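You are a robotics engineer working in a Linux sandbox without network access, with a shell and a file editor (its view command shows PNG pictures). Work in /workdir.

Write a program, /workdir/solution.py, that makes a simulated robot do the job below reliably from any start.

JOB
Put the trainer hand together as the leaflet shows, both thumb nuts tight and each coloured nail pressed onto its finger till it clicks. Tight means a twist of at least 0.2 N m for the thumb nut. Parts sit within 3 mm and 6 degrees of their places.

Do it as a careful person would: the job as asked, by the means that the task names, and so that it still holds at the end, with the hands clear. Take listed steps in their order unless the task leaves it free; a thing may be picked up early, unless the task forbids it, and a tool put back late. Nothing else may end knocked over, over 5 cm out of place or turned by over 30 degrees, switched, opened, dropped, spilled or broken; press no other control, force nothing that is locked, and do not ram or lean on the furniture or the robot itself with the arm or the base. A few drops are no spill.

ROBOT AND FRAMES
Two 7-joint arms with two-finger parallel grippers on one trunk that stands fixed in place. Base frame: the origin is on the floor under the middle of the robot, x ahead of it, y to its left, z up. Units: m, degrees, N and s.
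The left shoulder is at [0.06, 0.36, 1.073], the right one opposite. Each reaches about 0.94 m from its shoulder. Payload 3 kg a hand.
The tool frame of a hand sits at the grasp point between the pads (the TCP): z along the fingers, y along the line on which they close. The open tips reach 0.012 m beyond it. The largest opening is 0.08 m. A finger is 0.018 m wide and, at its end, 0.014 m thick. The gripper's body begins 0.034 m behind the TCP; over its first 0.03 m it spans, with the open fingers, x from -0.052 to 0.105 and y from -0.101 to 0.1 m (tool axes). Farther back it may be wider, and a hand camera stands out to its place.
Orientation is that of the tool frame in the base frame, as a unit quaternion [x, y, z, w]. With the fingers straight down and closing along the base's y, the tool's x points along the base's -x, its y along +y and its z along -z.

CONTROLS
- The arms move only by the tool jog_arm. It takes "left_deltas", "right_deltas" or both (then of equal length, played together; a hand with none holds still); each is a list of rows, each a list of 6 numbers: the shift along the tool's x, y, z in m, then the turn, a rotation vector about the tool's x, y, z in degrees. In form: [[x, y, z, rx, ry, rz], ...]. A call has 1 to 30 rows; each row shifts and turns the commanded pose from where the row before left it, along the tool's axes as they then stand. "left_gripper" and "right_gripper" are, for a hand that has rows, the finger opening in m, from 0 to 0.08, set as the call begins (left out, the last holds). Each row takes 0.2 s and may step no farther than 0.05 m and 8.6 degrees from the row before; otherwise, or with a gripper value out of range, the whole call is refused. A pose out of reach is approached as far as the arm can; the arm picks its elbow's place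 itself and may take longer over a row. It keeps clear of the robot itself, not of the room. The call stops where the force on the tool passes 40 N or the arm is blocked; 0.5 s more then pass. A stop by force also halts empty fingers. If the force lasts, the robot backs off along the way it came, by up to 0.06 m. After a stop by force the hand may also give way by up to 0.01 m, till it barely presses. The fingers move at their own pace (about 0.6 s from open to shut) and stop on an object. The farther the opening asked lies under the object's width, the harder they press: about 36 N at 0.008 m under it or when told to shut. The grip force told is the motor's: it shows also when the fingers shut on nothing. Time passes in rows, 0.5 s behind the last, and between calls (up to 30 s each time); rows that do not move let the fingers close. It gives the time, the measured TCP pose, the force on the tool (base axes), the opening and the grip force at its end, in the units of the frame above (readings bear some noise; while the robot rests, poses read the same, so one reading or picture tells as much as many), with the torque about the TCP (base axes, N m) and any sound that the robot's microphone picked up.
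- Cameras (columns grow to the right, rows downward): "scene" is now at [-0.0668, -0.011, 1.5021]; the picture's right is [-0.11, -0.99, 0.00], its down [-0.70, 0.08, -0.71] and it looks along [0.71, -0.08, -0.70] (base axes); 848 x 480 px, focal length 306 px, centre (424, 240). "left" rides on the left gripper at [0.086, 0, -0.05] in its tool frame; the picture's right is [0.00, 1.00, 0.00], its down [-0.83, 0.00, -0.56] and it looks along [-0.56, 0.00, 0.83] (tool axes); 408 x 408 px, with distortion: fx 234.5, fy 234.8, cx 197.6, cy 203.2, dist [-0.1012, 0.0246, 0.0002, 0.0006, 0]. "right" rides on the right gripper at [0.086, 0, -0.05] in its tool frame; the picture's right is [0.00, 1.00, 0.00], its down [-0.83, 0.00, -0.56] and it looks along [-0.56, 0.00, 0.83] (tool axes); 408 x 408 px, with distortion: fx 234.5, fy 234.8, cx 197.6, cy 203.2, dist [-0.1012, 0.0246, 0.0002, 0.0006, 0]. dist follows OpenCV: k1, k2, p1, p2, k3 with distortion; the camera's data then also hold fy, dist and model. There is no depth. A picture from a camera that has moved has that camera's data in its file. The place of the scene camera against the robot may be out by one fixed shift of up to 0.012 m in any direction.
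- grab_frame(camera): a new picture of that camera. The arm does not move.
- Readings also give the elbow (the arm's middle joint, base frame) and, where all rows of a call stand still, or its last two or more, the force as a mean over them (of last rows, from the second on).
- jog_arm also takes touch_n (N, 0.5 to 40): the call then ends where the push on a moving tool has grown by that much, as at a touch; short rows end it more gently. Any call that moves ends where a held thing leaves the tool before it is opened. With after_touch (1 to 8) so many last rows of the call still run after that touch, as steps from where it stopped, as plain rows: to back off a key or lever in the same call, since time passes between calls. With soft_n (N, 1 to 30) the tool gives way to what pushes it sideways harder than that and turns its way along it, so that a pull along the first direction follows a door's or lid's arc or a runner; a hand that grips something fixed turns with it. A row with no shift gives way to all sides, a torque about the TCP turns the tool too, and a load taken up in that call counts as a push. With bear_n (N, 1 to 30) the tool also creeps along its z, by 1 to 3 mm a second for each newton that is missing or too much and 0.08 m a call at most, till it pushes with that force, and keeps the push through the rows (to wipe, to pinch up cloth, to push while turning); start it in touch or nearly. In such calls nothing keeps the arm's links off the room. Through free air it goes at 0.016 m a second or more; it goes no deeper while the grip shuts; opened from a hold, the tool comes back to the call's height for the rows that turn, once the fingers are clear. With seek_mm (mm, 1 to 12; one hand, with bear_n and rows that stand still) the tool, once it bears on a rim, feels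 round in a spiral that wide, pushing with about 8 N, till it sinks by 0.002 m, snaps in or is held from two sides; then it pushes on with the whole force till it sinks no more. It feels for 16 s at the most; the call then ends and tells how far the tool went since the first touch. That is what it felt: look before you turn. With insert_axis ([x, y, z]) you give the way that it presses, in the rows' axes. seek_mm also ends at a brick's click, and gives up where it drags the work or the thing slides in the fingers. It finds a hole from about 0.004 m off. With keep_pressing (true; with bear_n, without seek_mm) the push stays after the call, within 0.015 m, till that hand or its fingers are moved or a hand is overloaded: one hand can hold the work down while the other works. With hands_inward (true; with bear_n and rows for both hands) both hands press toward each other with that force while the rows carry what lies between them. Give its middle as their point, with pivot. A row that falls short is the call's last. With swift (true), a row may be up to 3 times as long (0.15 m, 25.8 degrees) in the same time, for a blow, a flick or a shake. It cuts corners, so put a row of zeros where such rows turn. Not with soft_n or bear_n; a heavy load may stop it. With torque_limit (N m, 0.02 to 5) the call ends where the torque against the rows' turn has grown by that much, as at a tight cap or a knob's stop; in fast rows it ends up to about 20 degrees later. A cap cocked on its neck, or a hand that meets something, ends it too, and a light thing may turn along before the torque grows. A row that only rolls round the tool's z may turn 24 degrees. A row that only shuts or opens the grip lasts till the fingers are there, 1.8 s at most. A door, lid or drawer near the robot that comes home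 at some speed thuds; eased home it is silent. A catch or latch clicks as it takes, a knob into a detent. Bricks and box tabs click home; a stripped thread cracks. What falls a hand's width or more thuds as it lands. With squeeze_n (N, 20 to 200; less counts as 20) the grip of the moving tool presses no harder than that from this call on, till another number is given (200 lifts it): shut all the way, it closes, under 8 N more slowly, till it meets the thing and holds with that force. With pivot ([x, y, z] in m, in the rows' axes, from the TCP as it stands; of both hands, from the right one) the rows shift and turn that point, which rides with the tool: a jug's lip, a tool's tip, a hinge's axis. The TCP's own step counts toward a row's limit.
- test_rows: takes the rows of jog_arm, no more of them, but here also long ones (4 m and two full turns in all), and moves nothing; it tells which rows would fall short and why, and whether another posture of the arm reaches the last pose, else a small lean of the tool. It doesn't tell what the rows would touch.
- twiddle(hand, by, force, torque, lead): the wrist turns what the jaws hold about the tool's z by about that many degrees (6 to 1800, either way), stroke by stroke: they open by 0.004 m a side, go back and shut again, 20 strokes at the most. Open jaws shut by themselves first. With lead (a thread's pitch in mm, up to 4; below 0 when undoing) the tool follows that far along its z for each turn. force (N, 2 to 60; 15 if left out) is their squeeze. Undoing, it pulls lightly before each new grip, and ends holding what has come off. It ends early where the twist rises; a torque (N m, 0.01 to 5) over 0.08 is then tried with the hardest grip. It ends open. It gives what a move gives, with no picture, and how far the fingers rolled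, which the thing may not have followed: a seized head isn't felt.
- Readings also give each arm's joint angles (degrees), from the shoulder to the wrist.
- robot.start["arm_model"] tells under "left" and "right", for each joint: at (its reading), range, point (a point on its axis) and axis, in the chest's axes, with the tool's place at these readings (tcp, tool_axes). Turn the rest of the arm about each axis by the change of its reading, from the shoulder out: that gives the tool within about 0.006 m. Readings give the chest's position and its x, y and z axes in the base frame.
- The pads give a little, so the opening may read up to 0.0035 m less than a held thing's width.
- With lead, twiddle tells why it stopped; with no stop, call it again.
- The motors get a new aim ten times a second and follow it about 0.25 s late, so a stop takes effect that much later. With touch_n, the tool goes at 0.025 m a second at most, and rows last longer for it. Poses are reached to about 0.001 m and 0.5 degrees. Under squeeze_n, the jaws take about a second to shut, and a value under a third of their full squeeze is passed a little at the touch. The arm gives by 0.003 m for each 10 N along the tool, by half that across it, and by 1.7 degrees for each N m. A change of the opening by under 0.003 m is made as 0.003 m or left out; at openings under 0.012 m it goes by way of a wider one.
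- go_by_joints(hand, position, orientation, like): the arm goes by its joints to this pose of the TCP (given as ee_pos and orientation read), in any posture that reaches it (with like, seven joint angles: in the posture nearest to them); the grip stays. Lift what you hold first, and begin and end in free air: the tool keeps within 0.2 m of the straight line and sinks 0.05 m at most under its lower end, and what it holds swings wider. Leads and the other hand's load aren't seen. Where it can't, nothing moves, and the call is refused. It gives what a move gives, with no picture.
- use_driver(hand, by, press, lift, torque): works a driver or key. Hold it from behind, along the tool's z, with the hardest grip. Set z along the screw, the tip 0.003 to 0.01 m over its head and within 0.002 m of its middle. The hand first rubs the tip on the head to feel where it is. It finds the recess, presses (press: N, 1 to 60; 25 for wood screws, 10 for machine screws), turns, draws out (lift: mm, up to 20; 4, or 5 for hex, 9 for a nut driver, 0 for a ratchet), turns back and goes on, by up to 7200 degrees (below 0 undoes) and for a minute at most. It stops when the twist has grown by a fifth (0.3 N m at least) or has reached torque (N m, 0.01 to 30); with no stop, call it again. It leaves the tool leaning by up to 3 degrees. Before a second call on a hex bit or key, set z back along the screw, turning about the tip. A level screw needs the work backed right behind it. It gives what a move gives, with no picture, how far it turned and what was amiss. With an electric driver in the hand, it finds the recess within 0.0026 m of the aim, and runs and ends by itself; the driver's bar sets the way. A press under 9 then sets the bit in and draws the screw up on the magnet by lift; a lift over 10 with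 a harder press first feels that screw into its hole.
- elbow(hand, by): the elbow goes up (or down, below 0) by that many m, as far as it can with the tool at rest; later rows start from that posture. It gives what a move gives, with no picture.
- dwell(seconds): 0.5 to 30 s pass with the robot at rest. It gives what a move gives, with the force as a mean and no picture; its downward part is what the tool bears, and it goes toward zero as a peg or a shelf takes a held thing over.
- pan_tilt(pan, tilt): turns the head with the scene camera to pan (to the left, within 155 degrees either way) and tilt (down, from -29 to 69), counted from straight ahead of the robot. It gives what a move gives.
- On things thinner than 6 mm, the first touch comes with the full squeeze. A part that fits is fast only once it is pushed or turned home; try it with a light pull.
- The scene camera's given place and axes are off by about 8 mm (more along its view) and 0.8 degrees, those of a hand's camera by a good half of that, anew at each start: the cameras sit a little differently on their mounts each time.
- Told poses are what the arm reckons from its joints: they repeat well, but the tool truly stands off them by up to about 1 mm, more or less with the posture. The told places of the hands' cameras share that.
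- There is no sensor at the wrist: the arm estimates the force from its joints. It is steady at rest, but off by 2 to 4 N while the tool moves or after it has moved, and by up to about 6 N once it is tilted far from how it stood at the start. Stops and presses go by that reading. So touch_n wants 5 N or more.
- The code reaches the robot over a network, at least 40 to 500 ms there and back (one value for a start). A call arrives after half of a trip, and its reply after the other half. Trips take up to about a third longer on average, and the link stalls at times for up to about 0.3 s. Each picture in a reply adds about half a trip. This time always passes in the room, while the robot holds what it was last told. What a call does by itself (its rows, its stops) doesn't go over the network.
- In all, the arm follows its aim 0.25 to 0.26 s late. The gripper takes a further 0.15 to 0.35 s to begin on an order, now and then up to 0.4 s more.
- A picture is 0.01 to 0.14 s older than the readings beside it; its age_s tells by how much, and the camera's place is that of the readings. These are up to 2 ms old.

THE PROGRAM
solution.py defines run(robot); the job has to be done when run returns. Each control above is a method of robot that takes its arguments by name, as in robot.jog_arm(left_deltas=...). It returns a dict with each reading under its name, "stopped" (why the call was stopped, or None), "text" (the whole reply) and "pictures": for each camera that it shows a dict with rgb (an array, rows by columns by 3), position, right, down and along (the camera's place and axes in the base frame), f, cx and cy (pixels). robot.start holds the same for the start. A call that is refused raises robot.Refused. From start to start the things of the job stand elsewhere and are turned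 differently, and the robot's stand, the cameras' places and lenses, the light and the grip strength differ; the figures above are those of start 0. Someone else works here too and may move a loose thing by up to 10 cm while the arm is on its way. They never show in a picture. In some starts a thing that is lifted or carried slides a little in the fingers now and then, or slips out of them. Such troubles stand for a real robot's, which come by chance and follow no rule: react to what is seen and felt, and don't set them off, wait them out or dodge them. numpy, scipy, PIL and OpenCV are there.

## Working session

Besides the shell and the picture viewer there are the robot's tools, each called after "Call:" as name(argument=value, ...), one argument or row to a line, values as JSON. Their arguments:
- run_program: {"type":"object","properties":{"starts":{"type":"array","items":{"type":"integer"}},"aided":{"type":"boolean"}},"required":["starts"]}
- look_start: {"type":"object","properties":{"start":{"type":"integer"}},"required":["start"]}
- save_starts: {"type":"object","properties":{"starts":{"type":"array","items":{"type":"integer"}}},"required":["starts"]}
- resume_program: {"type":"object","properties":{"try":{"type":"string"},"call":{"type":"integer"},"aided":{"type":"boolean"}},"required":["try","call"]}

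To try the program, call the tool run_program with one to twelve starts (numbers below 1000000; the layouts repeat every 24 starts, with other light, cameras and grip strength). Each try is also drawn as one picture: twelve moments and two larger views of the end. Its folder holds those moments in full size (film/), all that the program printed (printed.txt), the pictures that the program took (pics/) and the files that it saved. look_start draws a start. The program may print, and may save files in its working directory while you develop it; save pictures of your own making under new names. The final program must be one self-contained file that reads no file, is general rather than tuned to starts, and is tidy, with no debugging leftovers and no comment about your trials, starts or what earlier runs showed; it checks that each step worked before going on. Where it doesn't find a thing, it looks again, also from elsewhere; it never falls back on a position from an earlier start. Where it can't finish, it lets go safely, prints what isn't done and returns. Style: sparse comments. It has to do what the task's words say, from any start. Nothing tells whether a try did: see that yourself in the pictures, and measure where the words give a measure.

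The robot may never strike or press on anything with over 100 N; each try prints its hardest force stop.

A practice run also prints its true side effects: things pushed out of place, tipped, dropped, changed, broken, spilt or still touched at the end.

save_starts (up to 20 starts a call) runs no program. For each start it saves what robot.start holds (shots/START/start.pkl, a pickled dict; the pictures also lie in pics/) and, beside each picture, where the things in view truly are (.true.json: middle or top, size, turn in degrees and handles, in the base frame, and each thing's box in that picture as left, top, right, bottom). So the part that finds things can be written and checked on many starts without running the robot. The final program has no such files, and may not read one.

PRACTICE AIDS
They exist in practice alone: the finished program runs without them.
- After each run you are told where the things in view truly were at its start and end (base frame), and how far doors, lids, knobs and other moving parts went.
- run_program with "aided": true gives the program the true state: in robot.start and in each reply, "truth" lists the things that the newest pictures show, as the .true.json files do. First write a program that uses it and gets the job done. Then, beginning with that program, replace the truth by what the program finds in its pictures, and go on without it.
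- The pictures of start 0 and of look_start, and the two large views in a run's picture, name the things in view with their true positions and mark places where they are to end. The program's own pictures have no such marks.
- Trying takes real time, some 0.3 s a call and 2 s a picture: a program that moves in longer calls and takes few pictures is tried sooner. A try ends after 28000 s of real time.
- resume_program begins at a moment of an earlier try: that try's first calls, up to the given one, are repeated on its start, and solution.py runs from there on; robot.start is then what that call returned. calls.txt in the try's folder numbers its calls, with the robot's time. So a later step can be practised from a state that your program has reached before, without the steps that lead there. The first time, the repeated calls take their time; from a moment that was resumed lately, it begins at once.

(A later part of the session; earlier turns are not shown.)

```bash
cd /workdir && cat src/32_scene.py src/40_arm.py src/60_moves.py
```

```text
class Part:
    """drawn is its place by the leaflet and placed where it came to sit, both in the frame of the base.

    entry is how far above its place it meets its stud or pin, host the part that carries that pin.
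    T is its pose while it is loose, last where it was when that got lost, fast whether it is screwed or clicked on.
    """

    def __init__(self, name, shape, drawn, entry=0, host=None):
        self.name, self.shape, self.drawn, self.entry, self.host = name, shape, drawn, entry * MM, host
        self.placed, self.T, self.last = drawn, None, None
        self.mounted, self.fast, self.tried = False, False, []
        self.is_finger, self.is_nail = shape in FINGERS.values(), shape in NAILS.values()

    def put_at(self, T):
        twin = copy.copy(self)
        twin.T, twin.tried = T, []
        return twin

    @property
    def seat(self):
        """Where it has to go as its host sits."""
        if self.host is None:
            return self.drawn
        T = self.host.placed @ inv(self.host.drawn) @ self.drawn
        return T if self.is_nail else pose(T[:3, 3], self.drawn[:3, :3])

    @property
    def centre(self):
        return put(self.T, self.shape.centre)

    @property
    def family(self):
        return self.shape.colour, self.is_finger


def kit():
    """The leaflet's steps in their order, each with its parts."""
    def on_studs(name, shape, z, stud=None):
        top = STUD_TOPS[1 if stud is None else stud] - (CUFF_DEPTH if shape is CUFF else 0)
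        return Part(name, shape, flat(0, STUD_GAP * (stud or 0), z), top - z)

    palm, fingers, nails = on_studs('palm', PALM, PALM_Z), [], []
    for name, (pin, angle, length, half, colour) in DIGITS.items():
        finger = Part(name, FINGERS[length, half], flat(*pin, FINGER_Z, angle), PIN_TOP - FINGER_Z, palm)
        nails.append(Part(colour + ' nail', NAILS[colour], finger.drawn @ flat(length - NAIL_FROM_TIP, 0, BED_Z + 0.6), 2, finger))
        fingers.append(finger)
    return [[on_studs('cushion', CUSHION, CUSHION_Z)], [palm], fingers,
            [on_studs('back', BACK, BACK_Z)], [on_studs('cuff', CUFF, BACK_TOP - CUFF_DEPTH, 1)],
            [on_studs('front nut', NUT, BACK_TOP, 0), on_studs('rear nut', NUT, BACK_TOP + 4.4, 1)], nails]


class Scene:
    """What is known of the table and the things on it."""

    def __init__(self):
        self.edge, self.base, self.boards = None, None, {}
        self.steps = kit()
        self.parts = [part for step in self.steps for part in step]

    def assembly(self, *without):
        return [(BASE, ALONE)] + [(part.shape, part.placed) for part in self.parts if part.mounted and part not in without]

    def loose(self, *without):
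        return [(part.shape, part.T) for part in self.parts if part.T is not None and not part.mounted and part not in without]

    def things(self, *without):
        built = [] if self.base is None else [(shape, self.base @ seat) for shape, seat in self.assembly(*without)]
        return built + list(self.boards.items()) + self.loose(*without)

    def around(self, point, shape, *without):
        return [(s, T) for s, T in self.things(*without) if s.colour != 'board'
                and np.linalg.norm(put(T, s.centre) - point) < s.radius + shape.radius + 0.02]

    def top(self):
        return XS[:, None] > (np.polyval(self.edge, YS) - 0.01 if self.edge is not None else 0.55 + 0 * YS)

    def on_table(self, points):
        """Which points lie safely within the table's edges."""
        x, y = points[..., 0], points[..., 1]
        span = np.vstack([put(T, shape.corners) for shape, T in [(BASE, self.base), *self.boards.items()]])[:, 1]
        return (x > np.polyval(self.edge, y) + 0.012) & (y > span.min() - 0.125) & (y < span.max() + 0.125)

    def fit_base(self, views, sigma, others):
        members = [(shape, T) for shape, T in self.assembly() if shape in (BASE, CUSHION, PALM, BACK)]
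        small = [(shape, self.base @ T) for shape, T in self.assembly()[1:] if shape not in (CUSHION, PALM, BACK)]
        return Fit(members, self.base, views, sigma, CLOSE, small + others)

    def find_base(self, views):
        members = self.assembly()
        fits = [Fit(members, T, views, sigmas((20, 20, 8), (1, 1, 10)), (14, 10, 7, 5, 3, 2))
                for T in hunt(members, views, [TABLE], [], 4, self.top(), margin=6)]
        best = max(fits, key=lambda fit: fit.score, default=None)
        if best is None or best.score < 0.42:
            return False
        self.base = levelled(best.T, TABLE)
        return True

    def find_boards(self, views):
        for shape, side in zip(BOARDS, (1, -1)):
            where = self.top() & (side * (YS - self.base[1, 3]) > 0.15)
            for T in hunt([(shape, ALONE)], views, [TABLE], [], 1, where, range(-120, -55, 4), 8):
                near = nearest_views(views, T[:3, 3], 4)
                others = [thing for thing in self.things() if thing[0] not in BOARDS]
                fit = Fit([(shape, ALONE)], T, near, sigmas((20, 20, 0.1), (0.01, 0.01, 10)), (14, 9, 5, 3, 2), others)
                if fit.score > 0.3 or shape not in self.boards:
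                    self.boards[shape] = fit.T

    def weigh(self, part, T, centre, views, *without):
        near = nearest_views(views, centre)
        if near:
            fit = examine(part.shape, centre, heading(T[:3, 0]), near, self.around(centre, part.shape, *without), (9, 6, 4, 2.5, 1.8))
            if fit.score > 0.3 and fit.area > 60 and TABLE - 0.004 < put(fit.T, part.shape.centre)[2] < TABLE + 0.1:
                return fit
        return None

    def find_parts(self, views, wanted):
        """Looks for these parts all over the table, large ones first."""
        for part in wanted:
            part.T = None
        for part in sorted(wanted, key=lambda part: -part.shape.radius):
            yaws = [0] if part.shape is NUT else range(0, 360 if part.shape in (PALM, BACK) else 180, 12)
            heights = TABLE + np.array([0.002, 0.018, 0.042])
            sites = hunt([(part.shape, ALONE)], views, heights, self.things(), 3, self.top(), yaws)
            fits = [self.weigh(part, T, put(T, part.shape.centre), views) for T in sites]
            best = max(filter(None, fits), key=lambda fit: fit.merit, default=None)
            if best:
                part.T = best.T
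        for family in {part.family for part in wanted}:
            self.tell_apart([part for part in wanted if part.family == family], views)

    def tell_apart(self, parts, views):
        found = [part for part in parts if part.T is not None]
        if len({part.shape for part in parts}) < 2 or not found:
            return
        fits = [[self.weigh(part, site.T, site.centre, views, site) for site in found] for part in parts]
        for part in parts:
            part.T = None
        for i, j in zip(*linear_sum_assignment([[-fit.merit if fit else 0 for fit in row] for row in fits])):
            if fits[i][j]:
                parts[i].T = fits[i][j].T

# ---------------------------------------------------------------- arms

DOWN = pose(rot=np.diag([-1.0, 1, -1]))
STILL = [0.0] * 6


class Trouble(Exception):
    """A step went wrong in a way that a new look and a new try may mend."""


class Lost(Exception):
    """A part can't be found or can't be taken."""


def tilt_of(T):
    """The rotation vector that leans a downward tool into T's direction."""
    z = T[..., :3, 2]
    axis = np.cross(-Z, z)
    size = np.linalg.norm(axis, axis=-1, keepdims=True)
    return axis / np.maximum(size, 1e-12) * np.arctan2(size, -z[..., 2:])


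class Arm:
    """at is the measured pose of the tool, aim the commanded one."""

    def __init__(self, robot, side):
        self.robot, self.side = robot, side
        self.sign = 1 if side == 'left' else -1
        chest = pose(robot.start['chest position'], np.transpose(robot.start['chest axes']))
        self.shoulder = put(chest, robot.start['arm_model'][side]['point'][0])
        self.home = flat(500, 450 * self.sign, 980) @ DOWN
        self.eye = Eye(inv(self.told(robot.start)) @ camera_pose(robot.start['pictures'][side]))
        self.clicks = 0
        self.read(robot.start)
        self.aim, self.settled, self.load = self.at, 2, None

    def told(self, reply):
        return pose(reply[self.side + '_ee_pos'], Rotation.from_quat(reply[self.side + '_orientation']).as_matrix())

    def read(self, reply):
        self.at = self.eye.datum @ self.told(reply)
        self.gap, self.force = reply[self.side + '_finger_gap'], np.array(reply[self.side + '_force'])
        self.reply = reply

    def call(self, name, **arguments):
        self.read(getattr(self.robot, name)(**arguments))
        self.clicks += 'snap' in str(self.reply.get('heard'))
        return self.reply['stopped']

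    def resync(self):
        self.aim, self.settled = self.at, 0

    def stance(self, T):
        """How far the arm stretches, the tool's yaw, and how far that is from the middle of the wrist's range."""
        z = T[..., :3, 2]
        wrist = T[..., :3, 3] - 0.207 * z - self.shoulder
        along = (wrist * z).sum(-1)
        stretch = np.hypot(along, np.linalg.norm(wrist - along[..., None] * z, axis=-1) - 0.088)
        middle = heading(wrist) - 45 * self.sign
        x = T[..., :3, 0]
        upright = x + (z - Z) * (x[..., 2:] / np.maximum(1 - z[..., 2:], 1e-6))
        twist = wrap(heading(-upright) - middle)
        return stretch, middle + twist, np.abs(twist)

    def reaches(self, T, spare=0.0):
        stretch, _, twist = self.stance(T)
        return (stretch < 0.706 - spare) & (twist < 150)

    def between(self, A, B, step, degrees=8.0):
        """Poses from A to B that turn the wrist the way round that its range allows."""
        a, b = (np.r_[T[:3, 3], tilt_of(T), self.stance(T)[1]] for T in (A, B))
        angle = np.hypot(b[6] - a[6], np.degrees(np.linalg.norm(b[3:6] - a[3:6])))
        angle *= 1 + 0.4 * max(np.linalg.norm(a[3:6]), np.linalg.norm(b[3:6]))
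        count = max(1, int(np.ceil(max(np.linalg.norm(b[:3] - a[:3]) / step, angle / degrees))))
        return [exp(s[:6]) @ turn(Z, s[6]) @ DOWN for s in np.linspace(a, b, count + 1)[1:]]

    def rows(self, goals, step):
        rows, T = [], self.aim
        for goal in goals:
            if rows:
                rows.append(STILL)
            for P in self.between(T, goal, step):
                d = log(inv(T) @ P)
                d[:3] = d[:3].round(4)  # as the robot does
                rows.append([float(v) for v in np.r_[d[:3], np.degrees(d[3:])]])
                T = T @ exp(d)
        return rows

    def jog(self, rows, opening=None, **options):
        if opening is not None:
            options[self.side + '_gripper'] = float(np.clip(opening, 0, 0.08))
        stopped = self.call('jog_arm', **{self.side + '_deltas': rows}, **options)
        for row in rows:
            self.aim = self.aim @ exp(np.r_[row[:3], np.radians(row[3:])])
        if stopped or 'bear_n' in options:
            self.resync()
        if self.load and (self.gap < self.load.width - 0.005 or 'left the tool' in (stopped or '')):
            self.load = None
            raise Trouble('the part slipped out of the grip')
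        return stopped

    def go(self, *goals, step=0.045, opening=None, rest=0, **options):
        """Moves through the goals and rests for some rows; tells why it was stopped, if it was."""
        rows = self.rows(goals, step) + [STILL] * rest
        for first in range(0, len(rows), 30):
            stopped = self.jog(rows[first:first + 30], opening, **options)
            if stopped:
                return stopped
        return None

    def fly(self, *goals, **options):
        """A move that ends in free air, where the measured pose also tells where the commanded one is."""
        slack = 0.006 if self.settled else 0.015
        stopped = self.go(*goals, **options)
        distance, angle = apart(self.aim, self.at)
        if stopped or distance > slack or angle > 4:
            self.resync()
            raise Trouble(f'the {self.side} arm did not get there: {stopped or "it fell short"}')
        self.settled += 1
        self.aim = self.aim @ exp(log(inv(self.aim) @ self.at) / min(self.settled, 8))

    def poise(self, T):
        """Goes to a pose in free air as closely as the arm can."""
        self.fly(T, step=0.008)
        for tolerance in np.linspace(0.3, 0.8, 10) * MM:
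            error = T[:3, 3] - self.at[:3, 3]
            if np.linalg.norm(error[:2]) < tolerance:
                return
            self.go(pose(0.25 * error) @ self.aim)

    def set_jaws(self, opening):
        return self.jog([STILL], opening)

    def look(self):
        return View(self.eye, self.robot.grab_frame(camera=self.side)['pictures'][self.side], self.gap)

    def facing(self, rotation, target, distance, sideways=0, upward=6):
        """The tool pose of this rotation whose camera sees the target from that distance, so many degrees off its axis."""
        lens = self.eye.on_tool @ self.eye.mount
        ray = unit(np.r_[np.tan(np.radians([sideways, -upward])), 1])
        return pose(target - rotation[:3, :3] @ put(lens, distance * ray), rotation[:3, :3])


# ---------------------------------------------------------------- moving and looking

OVERVIEW = [((0.75, 0.06), 0.36, 0), ((0.78, 0.33), 0.30, 45), ((0.76, 0.30), 0.33, 0), ((0.78, 0.30), 0.30, -60)]
FURTHER = [((0.66, 0.12), 0.25, 60), ((0.84, 0.10), 0.25, -45), ((0.66, 0.42), 0.25, -30), ((0.84, 0.45), 0.25, 30)]


@functools.lru_cache(maxsize=None)
def envelope(shape):
    return lattice(*np.c_[shape.corners.min(0), shape.corners.max(0)].ravel() / MM, 7)


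def backed_off(T, distance):
    """A tool pose moved upward within the planes of its pads."""
    return pose(distance * unit(Z - T[2, 1] * T[:3, 1])) @ T


class Workplace:
    """The two arms over the table. gauge is the one whose camera measured the base last."""

    def __init__(self, robot):
        self.arms = [Arm(robot, 'left'), Arm(robot, 'right')]
        self.scene = Scene()
        self.active, self.gauge = self.arms[1], None

    def other(self, arm):
        return self.arms[arm is self.arms[0]]

    def nearest(self, point):
        return min(self.arms, key=lambda arm: np.linalg.norm(arm.shoulder - point) - 0.04 * (arm is self.active))

    def relief(self, *without):
        return Relief(self.scene.things(*without), [(part.shape, part.T) for part in without if part.T is not None])

    def room(self, arm, path, relief, opening=None):
        """How far the tool, with what it holds, could sink at each pose."""
        room = np.min([relief.tool_room(path, gap, 6) for gap in np.linspace(arm.gap, arm.gap if opening is None else opening, 3)], 0)
        if arm.load:
            room = np.minimum(room, relief.room(path @ inv(arm.load.G), envelope(arm.load.part.shape), 6))
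        return room

    def travel(self, arm, goal, opening=None, alone=True):
        """Goes to a pose in free air, up and over whatever is in the way."""
        if alone:
            self.park(self.other(arm))
            self.active = arm
        path = np.array([arm.aim] + arm.between(arm.aim, goal, 0.008, 2.5))
        room = self.room(arm, path, self.relief(), opening)
        lack = np.clip(apart(arm.aim, goal)[0] / 4, 0.008, 0.022) - room
        height = (path[:, 2, 3] + lack).max() if lack.max() > 0 else 0
        step = 0.03 if arm.load else 0.045
        if height > arm.aim[2, 3] + MM:
            arm.fly(raised(arm.aim, height - arm.aim[2, 3]), step=step)
        over = [raised(goal, height - goal[2, 3])] if height > goal[2, 3] + MM else []
        arm.fly(*over, goal, step=step, opening=opening)

    def park(self, arm):
        if apart(arm.aim, arm.home)[0] > 0.02:
            self.travel(arm, arm.home, alone=False)

    def shoot(self, arm, target, distance, sideways=0, yaw=None):
        """A list of one view of the target, or of none where the arm has no place to look from."""
        relief, yaw = self.relief(), heading(target - arm.shoulder) if yaw is None else yaw
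        for far, tilt in sorted(itertools.product((1, 1.2, 1.45, 1.8), (0, 8, 16, 24, 32)), key=lambda p: p[0] + p[1] / 60):
            T = arm.facing(leaned(arm, target, tilt, yaw), target, distance * far, sideways)
            if arm.reaches(T, 0.004) and relief.tool_room(T[None], 0.08, 6)[0] > 0.012:
                self.travel(arm, T, 0.08)
                return [arm.look()]
        return []

    def shoot_pair(self, arm, target, distance, yaw=None):
        first = 16 if put(inv(arm.aim), target)[1] > 0 else -16
        return self.shoot(arm, target, distance, first, yaw) + self.shoot(arm, target, distance, -first, yaw)

    def sight(self, arm, T, point=None, opening=None):
        """Goes to T and looks, first from over the point if one is given.

        The tool is turned as at T, so that the camera errs alike where a part is taken and where it is placed.
        """
        views = []
        if point is not None:
            stands = sorted(itertools.product((0.1, 0.115, 0.13, 0.15), (26, 18, 10, 2)), key=lambda p: p[0] - p[1] / 400)
            poses = np.array([arm.facing(T, point, distance, 0, upward) for distance, upward in stands])
            for over in poses[arm.reaches(poses, 0.004) & (self.room(arm, poses, self.relief(), opening) > 0.01)][:1]:
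                self.travel(arm, over, opening)
                views.append(arm.look())
        self.travel(arm, T, opening)
        return views + [arm.look()]

    def sweep(self, arm, stations):
        return [view for (x, y), distance, yaw in stations
                for view in self.shoot(arm, np.array([x, y * arm.sign, TABLE + 0.01]), distance, yaw=yaw * arm.sign)]

    def base_middle(self):
        return put(self.scene.base, np.array([-15, -55, 30]) * MM)

    def track_base(self, views):
        """Refines the base's pose; tells whether it is still about where it was."""
        scene = self.scene
        fit = scene.fit_base(views, sigmas((4, 4, 0.2), (0.03, 0.03, 2)), scene.loose())
        if fit.score < 0.32 or fit.count < 80:
            return False
        scene.base = levelled(fit.T, TABLE)
        self.gauge = next(arm for arm in self.arms if arm.eye is views[0].eye)
        return True

    def track_host(self, part, views):
        """Refines where the part's host sits, as these views show it; tells whether it is still about there."""
        scene, host = self.scene, part.host
        T = scene.base @ levelled(host.placed, host.drawn[2, 3])
        others = scene.around(put(T, host.shape.centre), host.shape, host)
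        fit = Fit([(host.shape, ALONE)], T, views, sigmas((2, 2, 0.7), (0.05, 0.05, 1.5)), CLOSE, others)
        if fit.score > 0.4:
            host.placed = inv(scene.base) @ fit.T
        return fit.score > 0.4

    def check_base(self, arm):
        views = self.shoot_pair(arm, self.base_middle(), 0.18)
        if self.track_base(views):
            return
        for stations in (OVERVIEW[:1], FURTHER[:2]):
            views += self.sweep(arm, stations)
            if self.scene.find_base(views) and self.track_base(self.shoot_pair(arm, self.base_middle(), 0.18)):
                return
        raise Trouble('the base is not to be seen')

    def calibrate(self, views):
        """Finds how the camera sits on its hand, from views of the base all round."""
        fit = Fit([(BASE, ALONE)], self.scene.base, views, sigmas((20, 20, 0.3), (0.1, 0.1, 10)), (14, 10, 7) + CLOSE, mounts=True)
        if fit.score > 0.45:
            self.scene.base = fit.T
        else:
            views[0].eye.mount = np.eye(4)
        return fit.score > 0.45

    def get_to_know(self, arm):
        """Calibrates an arm's camera; gives the views for that, and those of its half of the table."""
        wide = self.sweep(arm, OVERVIEW[:1])
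        arm.eye.white = white_of(wide[0])
        wide[0].refresh()
        for more in ([], FURTHER[:1], FURTHER[1:2]):
            wide += self.sweep(arm, more)
            if self.scene.find_base(wide):
                close = [view for yaw, distance in ((-130, 0.22), (-65, 0.2), (0, 0.17), (55, 0.2))
                         for view in self.shoot(arm, self.base_middle(), distance, yaw=yaw * arm.sign)]
                if self.calibrate(wide[-1:] + close):
                    return wide[-1:] + close, wide + self.sweep(arm, OVERVIEW[1:])
                wide = []
        raise Trouble('the base was not found')

    def feel_table(self, arm):
        """Touches free, flat ground to learn how far off the arm's heights are."""
        places = flat_places(self.scene, self.relief(), PROBE)
        spot = min(places[places[:, 2, 3] < TABLE + MM, :3, 3], key=lambda p: np.hypot(p[0] - 0.68, p[1] - 0.2 * arm.sign))
        touching = pose(spot + 0.0124 * Z) @ DOWN
        self.travel(arm, raised(touching, 0.012), 0)
        if arm.go(raised(touching, -0.008), step=0.002, touch_n=6):
            shift = pose((0, 0, touching[2, 3] - arm.at[2, 3]))
            if abs(shift[2, 3]) < 0.005:
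                arm.eye.datum, arm.aim = shift @ arm.eye.datum, shift @ arm.aim
        arm.fly(raised(arm.aim, 0.04))

    def survey(self):
        scene = self.scene
        rounds = {arm: self.get_to_know(arm) for arm in self.arms}
        views = [view for _, wide in rounds.values() for view in wide]
        for view in views:
            view.refresh()
        scene.edge = front_edge(views)
        if scene.edge is None:
            scene.edge = np.array([0, put(scene.base, BASE.corners)[:, 0].min() - 0.03])
        scene.find_parts(views, scene.parts)
        scene.find_boards(views)
        for arm in self.arms[::-1]:
            self.feel_table(arm)
            self.calibrate(rounds[arm][0])

    def inspect(self, part, swing=0):
        """Measures a part closely where it is thought to be; tells whether it is there."""
        scene, centre, shape = self.scene, part.centre, part.shape
        on_base = np.linalg.norm(centre - put(scene.base @ part.seat, shape.centre)) < 0.012
        arm = self.active if on_base else self.nearest(centre)
        views = self.shoot_pair(arm, centre, 0.11 + 0.9 * shape.radius, heading(centre - arm.shoulder) - swing * arm.sign)
        if on_base and views and not self.track_base(views):
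            known = scene.base
            self.check_base(arm)
            if apart(known, scene.base)[0] > 0.005:
                part.T = scene.base @ inv(known) @ part.T
                return self.inspect(part, swing)
        expected, part.last, part.T = part.T, centre, None
        if not views:
            return False
        others = scene.around(centre, shape)
        fit = judge(shape, expected, views, others, CLOSE)
        if not on_base or fit.score < 0.6:
            rival = examine(shape, centre, heading(expected[:3, 0]), views, others, (9, 6) + CLOSE[1:])
            rival = examine(shape, put(rival.T, shape.centre), heading(rival.T[:3, 0]), views, others, CLOSE[1:])
            if rival.merit > fit.merit + 0.1 * on_base:
                fit = rival
        if (fit.score < 0.4) if on_base else (fit.score < 0.5 or fit.area < 60):
            return False
        owner = part
        for kin in scene.parts:
            if kin.family == part.family and kin.shape is not shape and not kin.mounted and not on_base:
                rival = judge(kin.shape, fit.T @ pose(owner.shape.centre - kin.shape.centre), views, others, CLOSE)
                if rival.merit > fit.merit + 0.03:
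                    owner, fit = kin, rival
        if owner is not part:
            part.T = owner.T
        owner.T = fit.T
        if on_base and part.is_nail:
            self.track_host(part, views)
        return owner is part

    def confirm(self, part):
        """Looks for a part where it is thought to be, from two sides if need be."""
        expected = part.T
        for swing in (0, 80):
            part.T = expected if part.T is None else part.T
            if self.inspect(part, swing):
                return True
        return False

    def locate(self, part):
        """Finds a part: where it was, around there, on the whole table, and from further places."""
        scene = self.scene
        if part.T is not None and self.confirm(part):
            return
        views = []
        for scope in ('near', OVERVIEW, FURTHER):
            if scope != 'near':
                views += [view for arm in sorted(self.arms, key=lambda arm: arm is not self.active) for view in self.sweep(arm, scope)]
                scene.find_base(views)
                scene.find_boards(views)
                self.gauge = None
            elif part.last is not None:
                views += self.shoot_pair(self.nearest(part.last), np.r_[part.last[:2], TABLE + 0.02], 0.25)
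            if views:
                scene.find_parts(views, [p for p in scene.parts if not p.mounted and (p.T is None or p is part or scope is FURTHER)])
                if part.T is not None and self.confirm(part):
                    return
        raise Lost(f'the {part.name} is nowhere to be seen')
```

```bash
cd /workdir && cat dev/t29.py dev/t31.py dev/rp.py dev/res.py dev/trace.py dev/sub.py dev/sum.py dev/fin.py; ls runs | tail -20
```

```text
exec(open('/workdir/dev/rp.py').read())
ims=[]
for name,part in (('043_start19','red nail'),('043_start9','blue nail')):
    R=Run(name); st=[s for s in R.states if s[0]=='bring' and s[1]==part][-1]; _restore(R.job,st[3]); p=R.part(part); sc=R.job.scene
    print(name,st[2],_v(put(inv(sc.base),p.centre)/MM),'up %.2f'%p.T[2,2],heading((inv(sc.base)@p.T)[:3,0]))
    ims+=[draw(R.view(n),[(p.shape,p.T)],2,False) for n in [s for s in R.shots if s<=st[2]][-1:]]
cv2.imwrite('tmp/a.png',np.hstack(ims))
exec(open('/workdir/dev/rp.py').read())
rng=np.random.default_rng(0); rows=[]
def fit_all(sc,views,sigma):
    return Fit([(s,T) for s,T in sc.assembly() if s not in NAILS.values()],sc.base,views,sigma,CLOSE,[(s,sc.base@T) for s,T in sc.assembly() if s in NAILS.values()]+sc.loose())
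for d in sorted(sum([glob.glob(f'/workdir/runs/{a}_start*') for a in sys.argv[1:]],[])):
    R=Run(d.split('/')[-1]); j=R.job; sc=j.scene
    ev=sorted((float(l.split('score')[1][:4]),int(l.split()[0])) for l in open(d+'/trace.txt') if 'track_base' in l and 'score' in l)
    for s,n in ev[:2]+[ev[len(ev)//3]]:
        sts=[x for x in R.states if x[2]>=n]
        if not sts: continue
        _restore(j,sts[0][3]); base=sc.base; R.state(n-1); sc.base=base
        views=[R.view(k) for k in [k for k in R.shots if k<=n][-2:]]; sg=sigmas((4,4,.2),(.03,.03,2)); r=[]
        for f in (lambda:sc.fit_base(views,sg,sc.loose()),lambda:fit_all(sc,views,sg)):
            sc.base=base; t=time.time(); g=f(); t=time.time()-t; w=[]; rr=np.random.default_rng(n)
            for dist in (8,12,25):
                sc.base=pose(dist*MM*turn(Z,rr.uniform(0,360))[:3,0])@base; h=f(); w.append(h.score if apart(h.T,g.T)[0]>.002 else 0)
            r+=[g.score,max(w),t]
        rows.append(r)
    print(d.split('/')[-1],np.round(rows[-3:],2)[:,[0,1,3,4]].tolist())
A=np.array(rows); print(A.min(0).round(2),A.mean(0).round(2),A.max(0).round(2))
# helpers to load a traced run
import pickle, glob, sys, time, json, os
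src=''.join(open(f).read() for f in sorted(glob.glob('/workdir/src/*.py')))
exec(compile(src,'src','exec'))
_t=open('/workdir/dev/trace.py').read()
exec(_t[:_t.index('class _S:')]); exec(_t[_t.index('def _v(x'):_t.index('class _Spy')]); exec(_t[_t.index('def _restore'):_t.index('_run=run')])
class _S: truth=[]
sys.path.insert(0,'/workdir/dev')
from mont import mont
from PIL import Image
np.set_printoptions(suppress=True,linewidth=200)
def true_pose(t):
    extra=-90 if ('finger' in t['name'] or t['name']=='trainer thumb' or 'nail' in t['name']) else 0
    return pose(t['centre'])@turn(Z,t['yaw']+extra)@flat(*_ORIG[t['name']])
class Run:
    def __init__(s,name):
        s.dir=glob.glob(f'/workdir/runs/{name}')[0]; d=pickle.load(open(s.dir+'/rec.pkl','rb')); s.rec=d['rec']; s.states=d['states']; s.start=d['start']; s.job=Job(s)
        s.shots=[i+1 for i,(n,k,r) in enumerate(s.rec) if n=='grab_frame']
        s.files=[f for f in sorted(glob.glob(s.dir+'/pics/*.png'),key=lambda f:int(os.path.basename(f).split('_')[0])) if not os.path.basename(f).startswith('000')]
        s.files=s.files[len(s.files)-len(s.shots):]
    def state(s,n):
        st=[x for x in s.states if x[2]<=n][-1]; _restore(s.job,st[3]); return st
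    def part(s,name): return next(p for p in s.job.scene.parts if p.name==name)
    def view(s,n):
        _,k,r=s.rec[n-1]; side=k['camera']; arm=s.job.arms[side=='right']; arm.read(s.rec[n-2][2])
        p=dict(r['pictures'][side]); p['rgb']=np.array(Image.open(s.files[s.shots.index(n)]).convert('RGB')); _S.truth=r.get('truth') or []
        v=View(arm.eye,p,arm.gap); v.truth=_S.truth; v.arm=arm; v.at=arm.at; return v
    def shots_after(s,n,k): return [i for i in s.shots if i>n][:k]
def draw(v,things,scale=3,crop=True,held=False,pad=25):
    im=cv2.resize(np.clip(v.rgb,0,255).astype(np.uint8)[...,::-1].copy(),None,fx=scale,fy=scale,interpolation=cv2.INTER_CUBIC); allp=[]
    for shape,T,*col in things:
        M=inv(v.eye.on_tool@v.eye.mount if held else v.camera)@T
        p,_,rim=outline(v,shape,M,1.5)
        if not len(p): continue
        uv=v.pixels(put(M,p)); allp.append(uv)
        for q in uv: cv2.circle(im,tuple(np.round(((q+.5)*scale-.5)*8).astype(int).tolist()),5,col[0] if col else (0,255,0),-1,cv2.LINE_AA,3)
    if crop and allp:
        a=np.vstack(allp); lo=np.clip(a.min(0)-pad,0,400).astype(int)*scale; hi=np.clip(a.max(0)+pad,8,408).astype(int)*scale
        im=im[lo[1]:max(hi[1],lo[1]+9),lo[0]:max(hi[0],lo[0]+9)]
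    return im
def seat_errors(truth):
    b=[t for t in truth if t['name']=='trainer hand base']
    if not b: return {}
    B=true_pose(b[0]); out={}
    for p in Scene().parts:
        for t in truth:
            if _SH.get(t['name']) is p.shape:
                c=put(inv(B@p.seat),t['centre'])+np.array(_ORIG[t['name']])*MM
                if np.linalg.norm(c[:2])<.012 and abs(c[2])<.012:
                    dy=wrap(heading((inv(B@p.seat)@true_pose(t))[:3,0])); dy=0 if p.shape is NUT else wrap(2*dy)/2 if p.shape is CUFF else dy
                    out[p.name]=(c/MM,dy,t['tilt'])
    return out
exec(_t[_t.index('def _tp('):_t.index('def _aim(')])
# usage: python3 dev/res.py RUN CALL  -> dev/_state.py (restores the job's state at that call)
import pickle,sys,base64,zlib
d=pickle.load(open(f'/workdir/runs/{sys.argv[1]}/rec.pkl','rb')); n=int(sys.argv[2])
st=[x for x in d['states'] if x[2]<=n][-1]; print(st[:3])
open('/workdir/dev/_state.py','w').write(f"import base64,zlib\n_ST=_pk.loads(zlib.decompress(base64.b64decode({base64.b64encode(zlib.compress(pickle.dumps(st[3])))!r})))\ndef _hook(j): _restore(j,_ST)\nJob.survey=lambda j:None\nJob.draw_base_near=lambda j:None\n")


# ======== dev tracer
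import pickle as _pk, time as _tm, traceback as _tb
_ORIG={'trainer hand base':(12.5,31,-37),'hand cushion':(0,-18.7,-4.8),'trainer palm':(5.7,-17.1,-11),'trainer hand back':(5.7,-17.1,-5.5),'wrist cuff':(0,0,-10.4),'thumb nut':(0,0,-7)}
_SH={'trainer hand base':BASE,'hand cushion':CUSHION,'trainer palm':PALM,'trainer hand back':BACK,'wrist cuff':CUFF,'thumb nut':NUT,'trainer thumb':FINGERS[68,10.2],'trainer medium finger':FINGERS[82,8.75],'trainer long finger':FINGERS[96,8.75],'trainer short finger':FINGERS[66,8.75]}
for _n,_L in (('trainer thumb',68),('trainer medium finger',82),('trainer long finger',96),('trainer short finger',66)): _ORIG[_n]=(-(_L-7.5)/2,0,-7.4)
for _c in NAILS: _ORIG[_c+' trainer nail']=(-4.7,0,-2.8); _SH[_c+' trainer nail']=NAILS[_c]
class _S: f=None; n=0; t=0; truth=[]; rec=[]; depth=0; job=None; fit=None; states=[]
def _say(*a):
    _S.f.write('%4d %5.0f '%(_S.n,_S.t)+' '*_S.depth+' '.join(str(x) for x in a)+'\n'); _S.f.flush()
def _v(x,k=1): return '('+','.join('%.*f'%(k,v) for v in x)+')'
def _vs_truth(shape,T):
    ts=[t for t in _S.truth if _SH.get(t['name']) is shape]
    if not ts: return ''
    if T is None: return 'true '+' '.join(_v(np.array(t['centre'])/MM,0)+'t%d'%t['tilt'] for t in ts)
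    cs=[put(T,-np.array(_ORIG[t['name']])*MM) for t in ts]; k=int(np.argmin([np.linalg.norm(c-t['centre']) for c,t in zip(cs,ts)])); t=ts[k]
    ex=-90 if ('finger' in t['name'] or t['name']=='trainer thumb' or 'nail' in t['name']) else 0
    dy=wrap(heading(T[:3,0])-t['yaw']-ex); dy=0 if shape is NUT else wrap(2*dy)/2 if shape is CUFF else dy
    return 'err'+_v((cs[k]-t['centre'])/MM)+' yaw%.1f tilt %.0f/%d'%(dy,np.degrees(np.arccos(np.clip(T[2,2],-1,1))),t['tilt'])
class _Spy:
    def __init__(s,r): s.r=r; s.start=r.start; s.Refused=r.Refused
    def __getattr__(s,name):
        def call(**k):
            try: r=getattr(s.r,name)(**k)
            except s.r.Refused as e: _say('REFUSED',name,e); raise
            _S.n+=1; _S.t=r.get('time_s',_S.t)
            if r.get('truth') and r.get('pictures'): _S.truth=r['truth']
            _S.rec.append((name,k,{a:({c:{x:y for x,y in p.items() if x!='rgb'} for c,p in b.items()} if a=='pictures' else b) for a,b in r.items() if a!='text'}))
            if r.get('stopped') or r.get('heard') or name=='twiddle':
                h=k.get('hand') or ('left' if 'left_deltas' in k else 'right')
                _say('~',name,{a:b for a,b in k.items() if a in('touch_n','bear_n','by')},str(r.get('stopped')).split('; the commanded')[0].replace('the force on the tool changed by as much as was asked','touch').replace('stopped in ','')[:130],'HEARD '+str(r['heard']) if r.get('heard') else '','F',_v(r[h+'_force'],0),'z%.1f'%(r[h+'_ee_pos'][2]*1000-740),'gap%.1f'%(r[h+'_finger_gap']*1000),[b for a,b in r.items() if 'went' in a or 'rolled' in a])
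            return r
        return call
_fit_init=Fit.__init__
def _init(s,*a,**k): _fit_init(s,*a,**k); _S.fit=s; _S.fits.append(s)
_S.fits=[]; Fit.__init__=_init
def _state(j):
    sc=j.scene
    return dict(edge=sc.edge,base=sc.base,boards=[sc.boards[b] for b in BOARDS],parts=[(p.T,p.last,p.mounted,list(p.tried),p.placed,p.fast) for p in sc.parts],eyes=[(a.eye.on_tool,a.eye.mount,a.eye.datum,a.eye.white) for a in j.arms],aims=[a.aim for a in j.arms],shoulders=[a.shoulder for a in j.arms],active=j.arms.index(j.active))
def _hold(h): return '%s %s G%s lean%.0f/%.0f open%.0f room%.1f c%.1f%s'%(h.part.name,h.arm.side[0],_v(h.G[:3,3]/MM,0),lean(h.start) if h.start is not None else -1,lean(h.G),(h.opening-h.width)/MM,h.room/MM,h.cost,'' if h.square else ' unsquare')
def _wrap(name,pre=None,post=None):
    old=getattr(Job,name)
    def new(j,*a,**k):
        if name in('mount','inspect','pick','look_in_hand','bring','put_down','track_host'): _S.states.append((name,getattr(a[0],'name',None) or a[0].part.name,_S.n,_state(j),getattr(a[0],'G',None)))
        c=pre(j,*a) if pre else None
        if isinstance(c,str): _say(name,c)
        _S.depth+=1; _S.fits=[]
        try: r=old(j,*a,**k)
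        except Exception as e: _S.depth-=1; _say(name,'!!',type(e).__name__,e); raise
        _S.depth-=1
        if post: _say(name,post(j,r,c,*a))
        return r
    setattr(Job,name,new)
def _insp(j,r,c,p,*a):
    f=[f for f in _S.fits if f.T is p.T] or sorted([f for f in _S.fits if hasattr(f,'merit')],key=lambda f:-f.merit)[:1]
    s='%s %s '%(p.name,r)+('score%.2f n%d area%.0f '%(f[0].score,f[0].count,f[0].area) if f else '')+_vs_truth(p.shape,p.T if r else None)
    if r:
        m=j.misplacement(p)
        riv=[g.merit for g in _S.fits if hasattr(g,'merit') and (g.shape is not p.shape or g.T[:3,2]@p.T[:3,2]<.7)]
        o=inv(j.scene.base@p.seat)@p.T
        s+=' seat(%.1f,%.1f,%.1f,%.1f)'%(m[0]/MM,m[1]/MM,m[2],m[3])+(' rel'+_v(o[:3,3]/MM)+_v(np.degrees(log(o)[3:]))+_nail(j,p) if p.is_nail else '') if m[0]<.02 else ' at'+_v(p.centre/MM,0)+(' gap%.2f'%(f[0].merit-max(riv)) if riv and f else '')
    return s
def _hand(j,r,G,h,v):
    d=log(G@inv(h.G)); f=_S.fits[0]
    return 'score%s n%d moved%s%s '%('/'.join('%.2f'%g.score for g in _S.fits),f.count,_v(d[:3]/MM),_v(np.degrees(d[3:])))+_vs_truth(h.part.shape,h.arm.at@inv(h.G))
_wrap('mount',lambda j,p:p.name)
_wrap('inspect',None,_insp)
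_wrap('pick',lambda j,h:_hold(h))
_wrap('grasp',lambda j,h,T:'look score%.2f n%d corr%s'%(_S.fit.score,_S.fit.count,_v((T[:3,3]-h.start[:3,3])/MM)),lambda j,r,c,h,T:'gap%.1f F%s'%(h.arm.gap/MM,_v(h.arm.force,0)))
_wrap('look_in_hand',lambda j,h,v:h.G,_hand)
_wrap('place',lambda j,h,r:'lift%.1f lean%.0f play%.0f c%.1f'%(r.goal[2,3]/MM,lean(j.scene.base@h.part.seat@r.goal@h.G),r.play/MM,r.cost))
_wrap('thread',lambda j,a,T,h:(_S.fit.score,_S.fit.count,_aim(j,a,T)),lambda j,r,c,a,T,h:'%s off%s F%s | hover base %.2f n%d %s'%(r,_v((a.arm.at[:3,3]-T[:3,3])/MM),_v(a.arm.force,0),*c))
def _tp(t):
    extra=-90 if ('finger' in t['name'] or t['name']=='trainer thumb' or 'nail' in t['name']) else 0
    return pose(t['centre'])@turn(Z,t['yaw']+extra)@flat(*_ORIG[t['name']])
def _true(shape,near):
    ts=[t for t in _S.truth if _SH.get(t['name']) is shape]
    return min(ts,key=lambda t:np.linalg.norm(near-t['centre'])) if ts else None
def _aim(j,h,T):
    # true miss (seat frame) if the tool goes to T, from the truth in the last picture
    p=h.part; seat=j.scene.base@p.seat; mid=put(seat,p.shape.centre); t=_true(p.shape,mid); host=p.host.shape if p.host else BASE; u=_true(host,mid)
    if t is None or u is None or _S.looked is None: return ''
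    goal=_tp(u)@inv(p.host.drawn if p.host else ALONE)@p.drawn
    now=_tp(t)[:3,3]+T[:3,3]-_S.looked[h.arm.side]
    return 'miss'+_v((seat[:3,:3].T@(now-goal[:3,3]))[:2]/MM)
_S.looked={}
_look=Arm.look
def _lk(a): _S.looked[a.side]=a.at[:3,3].copy(); return _look(a)
Arm.look=_lk
def _nail(j,p):
    f=p.host; mid=put(j.scene.base@f.seat,f.shape.centre); t=_true(f.shape,mid); n=_true(p.shape,mid)
    if t is None or n is None: return ''
    N=inv(_tp(t)@inv(f.drawn)@p.drawn)@_tp(n)
    return ' TRUE%s y%.0f t%d%s'%(_v(N[:3,3]/MM),heading(N[:3,0]),n['tilt'],' fast'*p.fast)
_poise=Arm.poise
def _ps(a,T):
    _poise(a,T); _say('poise off%s'%_v((a.at[:3,3]-T[:3,3])/MM),_aim(_S.job,a.load,a.at))
Arm.poise=_ps
def _th(j,r,c,p,v):
    d=inv(c)@p.host.placed; f=_S.fit
    return '%s v%d score%.2f n%d d%s%.1f '%(r,len(v),f.score,f.count,_v((put(d,(inv(p.host.drawn)@p.drawn)[:3,3])-(inv(p.host.drawn)@p.drawn)[:3,3])/MM),heading(d[:3,0]))+_vs_truth(p.host.shape,j.scene.base@p.host.placed)
_wrap('track_host',lambda j,p,v:p.host.placed,_th)
_wrap('take_aim')
def _pr(j,r,c,a,force,free,floor):
    o=put(inv(j.scene.base@a.load.part.seat),(a.at@inv(a.load.G))[:3,3])/MM if a.load else (a.at[:3,3]-(0,0,floor))/MM
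    return 'to%d at%s F%.1f h%.1f'%(force,_v(o),a.force[2]-free,o[2]+.285*(a.force[2]-free))
_wrap('press_home',None,lambda j,r,c,n:str(r))
_wrap('nudge',lambda j,p,n:'%s %s shift%s lean%.0f c%.1f'%(p.name,n.arm.side[0],_v(n.shift/MM,0),lean(n.start),n.cost))
_wrap('track_base',None,lambda j,r,c,v:'%s score%.2f n%d '%(r,_S.fit.score,_S.fit.count)+_vs_truth(BASE,j.scene.base))
_wrap('calibrate',None,lambda j,r,c,v:'%s score%.2f mount%s '%(r,_S.fit.score,_v(v[0].eye.mount[:3,3]/MM))+_vs_truth(BASE,j.scene.base))
_wrap('feel_table',None,lambda j,r,c,a:'%.1f'%(a.eye.datum[2,3]/MM))
_wrap('survey',None,lambda j,r,c:'edge %s missing %s shift %s'%(_v(j.scene.edge,3),[p.name for p in j.scene.parts if p.T is None],_v(base_shift(j.scene,j.arms)/MM,0)))
_wrap('put_down',lambda j,h:_hold(h),lambda j,r,c,h:'at'+_v(h.part.centre/MM,0))
_wrap('hand_over',lambda j,h:'',lambda j,r,c,h:_hold(r))
_wrap('tighten',None,lambda j,r,c,n:str(r))
_wrap('recover',lambda j,*a:'')
_wrap('draw_base_near',None,lambda j,r,c:'rest '+_v(base_shift(j.scene,j.arms)/MM,0))
_wrap('bring'); _wrap('review')
_job_init=Job.__init__
def _ji(j,r): _job_init(j,r); _S.job=j; _hook(j)
Job.__init__=_ji
def _hook(j): pass
def _restore(j,st):
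    sc=j.scene; sc.edge,sc.base=st['edge'],st['base']; sc.boards=dict(zip(BOARDS,st['boards']))
    for p,(T,last,m,tried,*r) in zip(sc.parts,st['parts']):
        p.T,p.last,p.mounted,p.tried=T,last,m,list(tried)
        if r: p.placed,p.fast=r
    for a,e,aim,sh in zip(j.arms,st['eyes'],st['aims'],st['shoulders']): a.eye.on_tool,a.eye.mount,a.eye.datum,a.eye.white=e; a.aim=aim; a.shoulder=sh; a.read(a.reply)
    j.active=j.arms[st['active']]
_run=run
def run(robot):
    _S.f=open('trace.txt','w'); _S.truth=robot.start.get('truth') or []; t0=_tm.process_time()
    if len(robot.start.get('pictures',{}))<3:
        st=robot.dwell(seconds=.5); st['pictures']={h:robot.grab_frame(camera=h)['pictures'][h] for h in ('left','right')}; st['arm_model']={h:{'point':[[.06,y,0]]} for h,y in (('left',.36),('right',-.36))}; robot.start=st
    try: _run(_Spy(robot))
    except Exception: _say(_tb.format_exc()); print(_tb.format_exc()[-400:])
    finally:
        _pk.dump(dict(start={a:b for a,b in robot.start.items() if a!='text'},rec=_S.rec,states=_S.states),open('rec.pkl','wb'))
        print('sim %.0f s, cpu %.0f s, calls %d'%(_S.t,_tm.process_time()-t0,_S.n))
import os; os.chdir('/workdir')
def sub(f,a,b,n=1):
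    s=open(f).read(); assert s.count(a)>=1,(f,a); assert n==0 or s.count(a)==1,('many',f,a); open(f,'w').write(s.replace(a,b))
def block(f,a,b,new):
    s=open(f).read(); i=s.index(a); j=s.index(b,i+1) if b else len(s); open(f,'w').write(s[:i]+new+s[j:])
# one block per run: oddities of the trace and true final errors
import sys,glob,re
for d in sorted(glob.glob(f'/workdir/runs/{sys.argv[1]}_start*'),key=lambda d:int(d.split('start')[1])):
    n=int(d.split('start')[1]); L=open(d+'/trace.txt').read().split('\n')
    print('==',n,'layout',n%24,'|',' | '.join(open(d+'/printed.txt').read().strip().split('\n')[-2:]))
    out=[]
    for l in L:
        if re.search(r'(pick|place|hand_over|put_down|review|nudge) !!|bring !! Lost|inspect .* False|thread False|press_on False|fast=False|press_home False|tighten False|REFUSED|Traceback|Error|thud|crack|pop|nudge |put_down at|hand_over \w|blocked|40 N|track_base False|calibrate False|missing \[.+\]',l): out.append(re.sub(r'\s+',' ',l.strip())[:int(sys.argv[2]) if len(sys.argv)>2 else 90])
    print('\n'.join('   '+o for o in out))
# true seat errors over time (aided runs): python3 dev/fin.py RUN
exec(open('/workdir/dev/rp.py').read())
def eye_err(truth):
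    b=[t for t in truth if t['name']=='trainer hand base']
    if not b: return {}
    B=true_pose(b[0]); out={}
    for p in PARTS:
        for t in truth:
            if _SH.get(t['name']) is p.shape:
                c=put(inv(B@p.seat),t['centre'])+np.array(_ORIG[t['name']])*MM
                if np.linalg.norm(c[:2])<.012 and abs(c[2])<.009:
                    O=inv(B@p.seat)@true_pose(t); dy=wrap(heading(O[:3,0])); dy=0 if p.shape is NUT else wrap(2*dy)/2 if p.shape is CUFF else dy
                    out[p.name]=(np.linalg.norm(c[:2])/MM,c[2]/MM,dy,t['tilt'],np.linalg.norm(O[:2,3])/MM if p.shape is not CUFF else 0)
    return out
PARTS=Scene().parts
if __name__=='__main__':
  for d in sorted(glob.glob(f'/workdir/runs/{sys.argv[1]}_start*'),key=lambda d:int(d.split('start')[1])):
    rec=pickle.load(open(d+'/rec.pkl','rb'))['rec']; last={}; ev=[]
    for i,(n,k,r) in enumerate(rec):
        if n=='grab_frame' and r.get('truth'):
            for name,e in eye_err(r['truth']).items():
                if 'finger' in name or name=='thumb':
                    off=e[4]>3.6
                    if name in last and (last[name][4]>3.6)!=off and e[3]<4 and abs(e[1])<1.5: ev.append('%s %s@%d'%(name[:5],'OFF' if off else 'on',i+1))
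                    if e[3]>=4 or abs(e[1])>=1.5: continue
                last[name]=e
    worst=max(last.items(),key=lambda x:x[1][0])
    print(d.split('/')[-1],len(last),'worst %s %.1f'%(worst[0],worst[1][0]),'| bad:',[(n,*[round(float(v),1) for v in e]) for n,e in last.items() if e[0]>2.6 or abs(e[1])>1.8 or abs(e[2])>4.5 or e[4]>3.6],ev)
039_start22
039_start6
039_start64
039_start68
039_start9
040_start6
041_start6
042_start6
043_start0
043_start12
043_start14
043_start17
043_start19
043_start22
043_start23
043_start3
043_start5
043_start7
043_start8
043_start9
```

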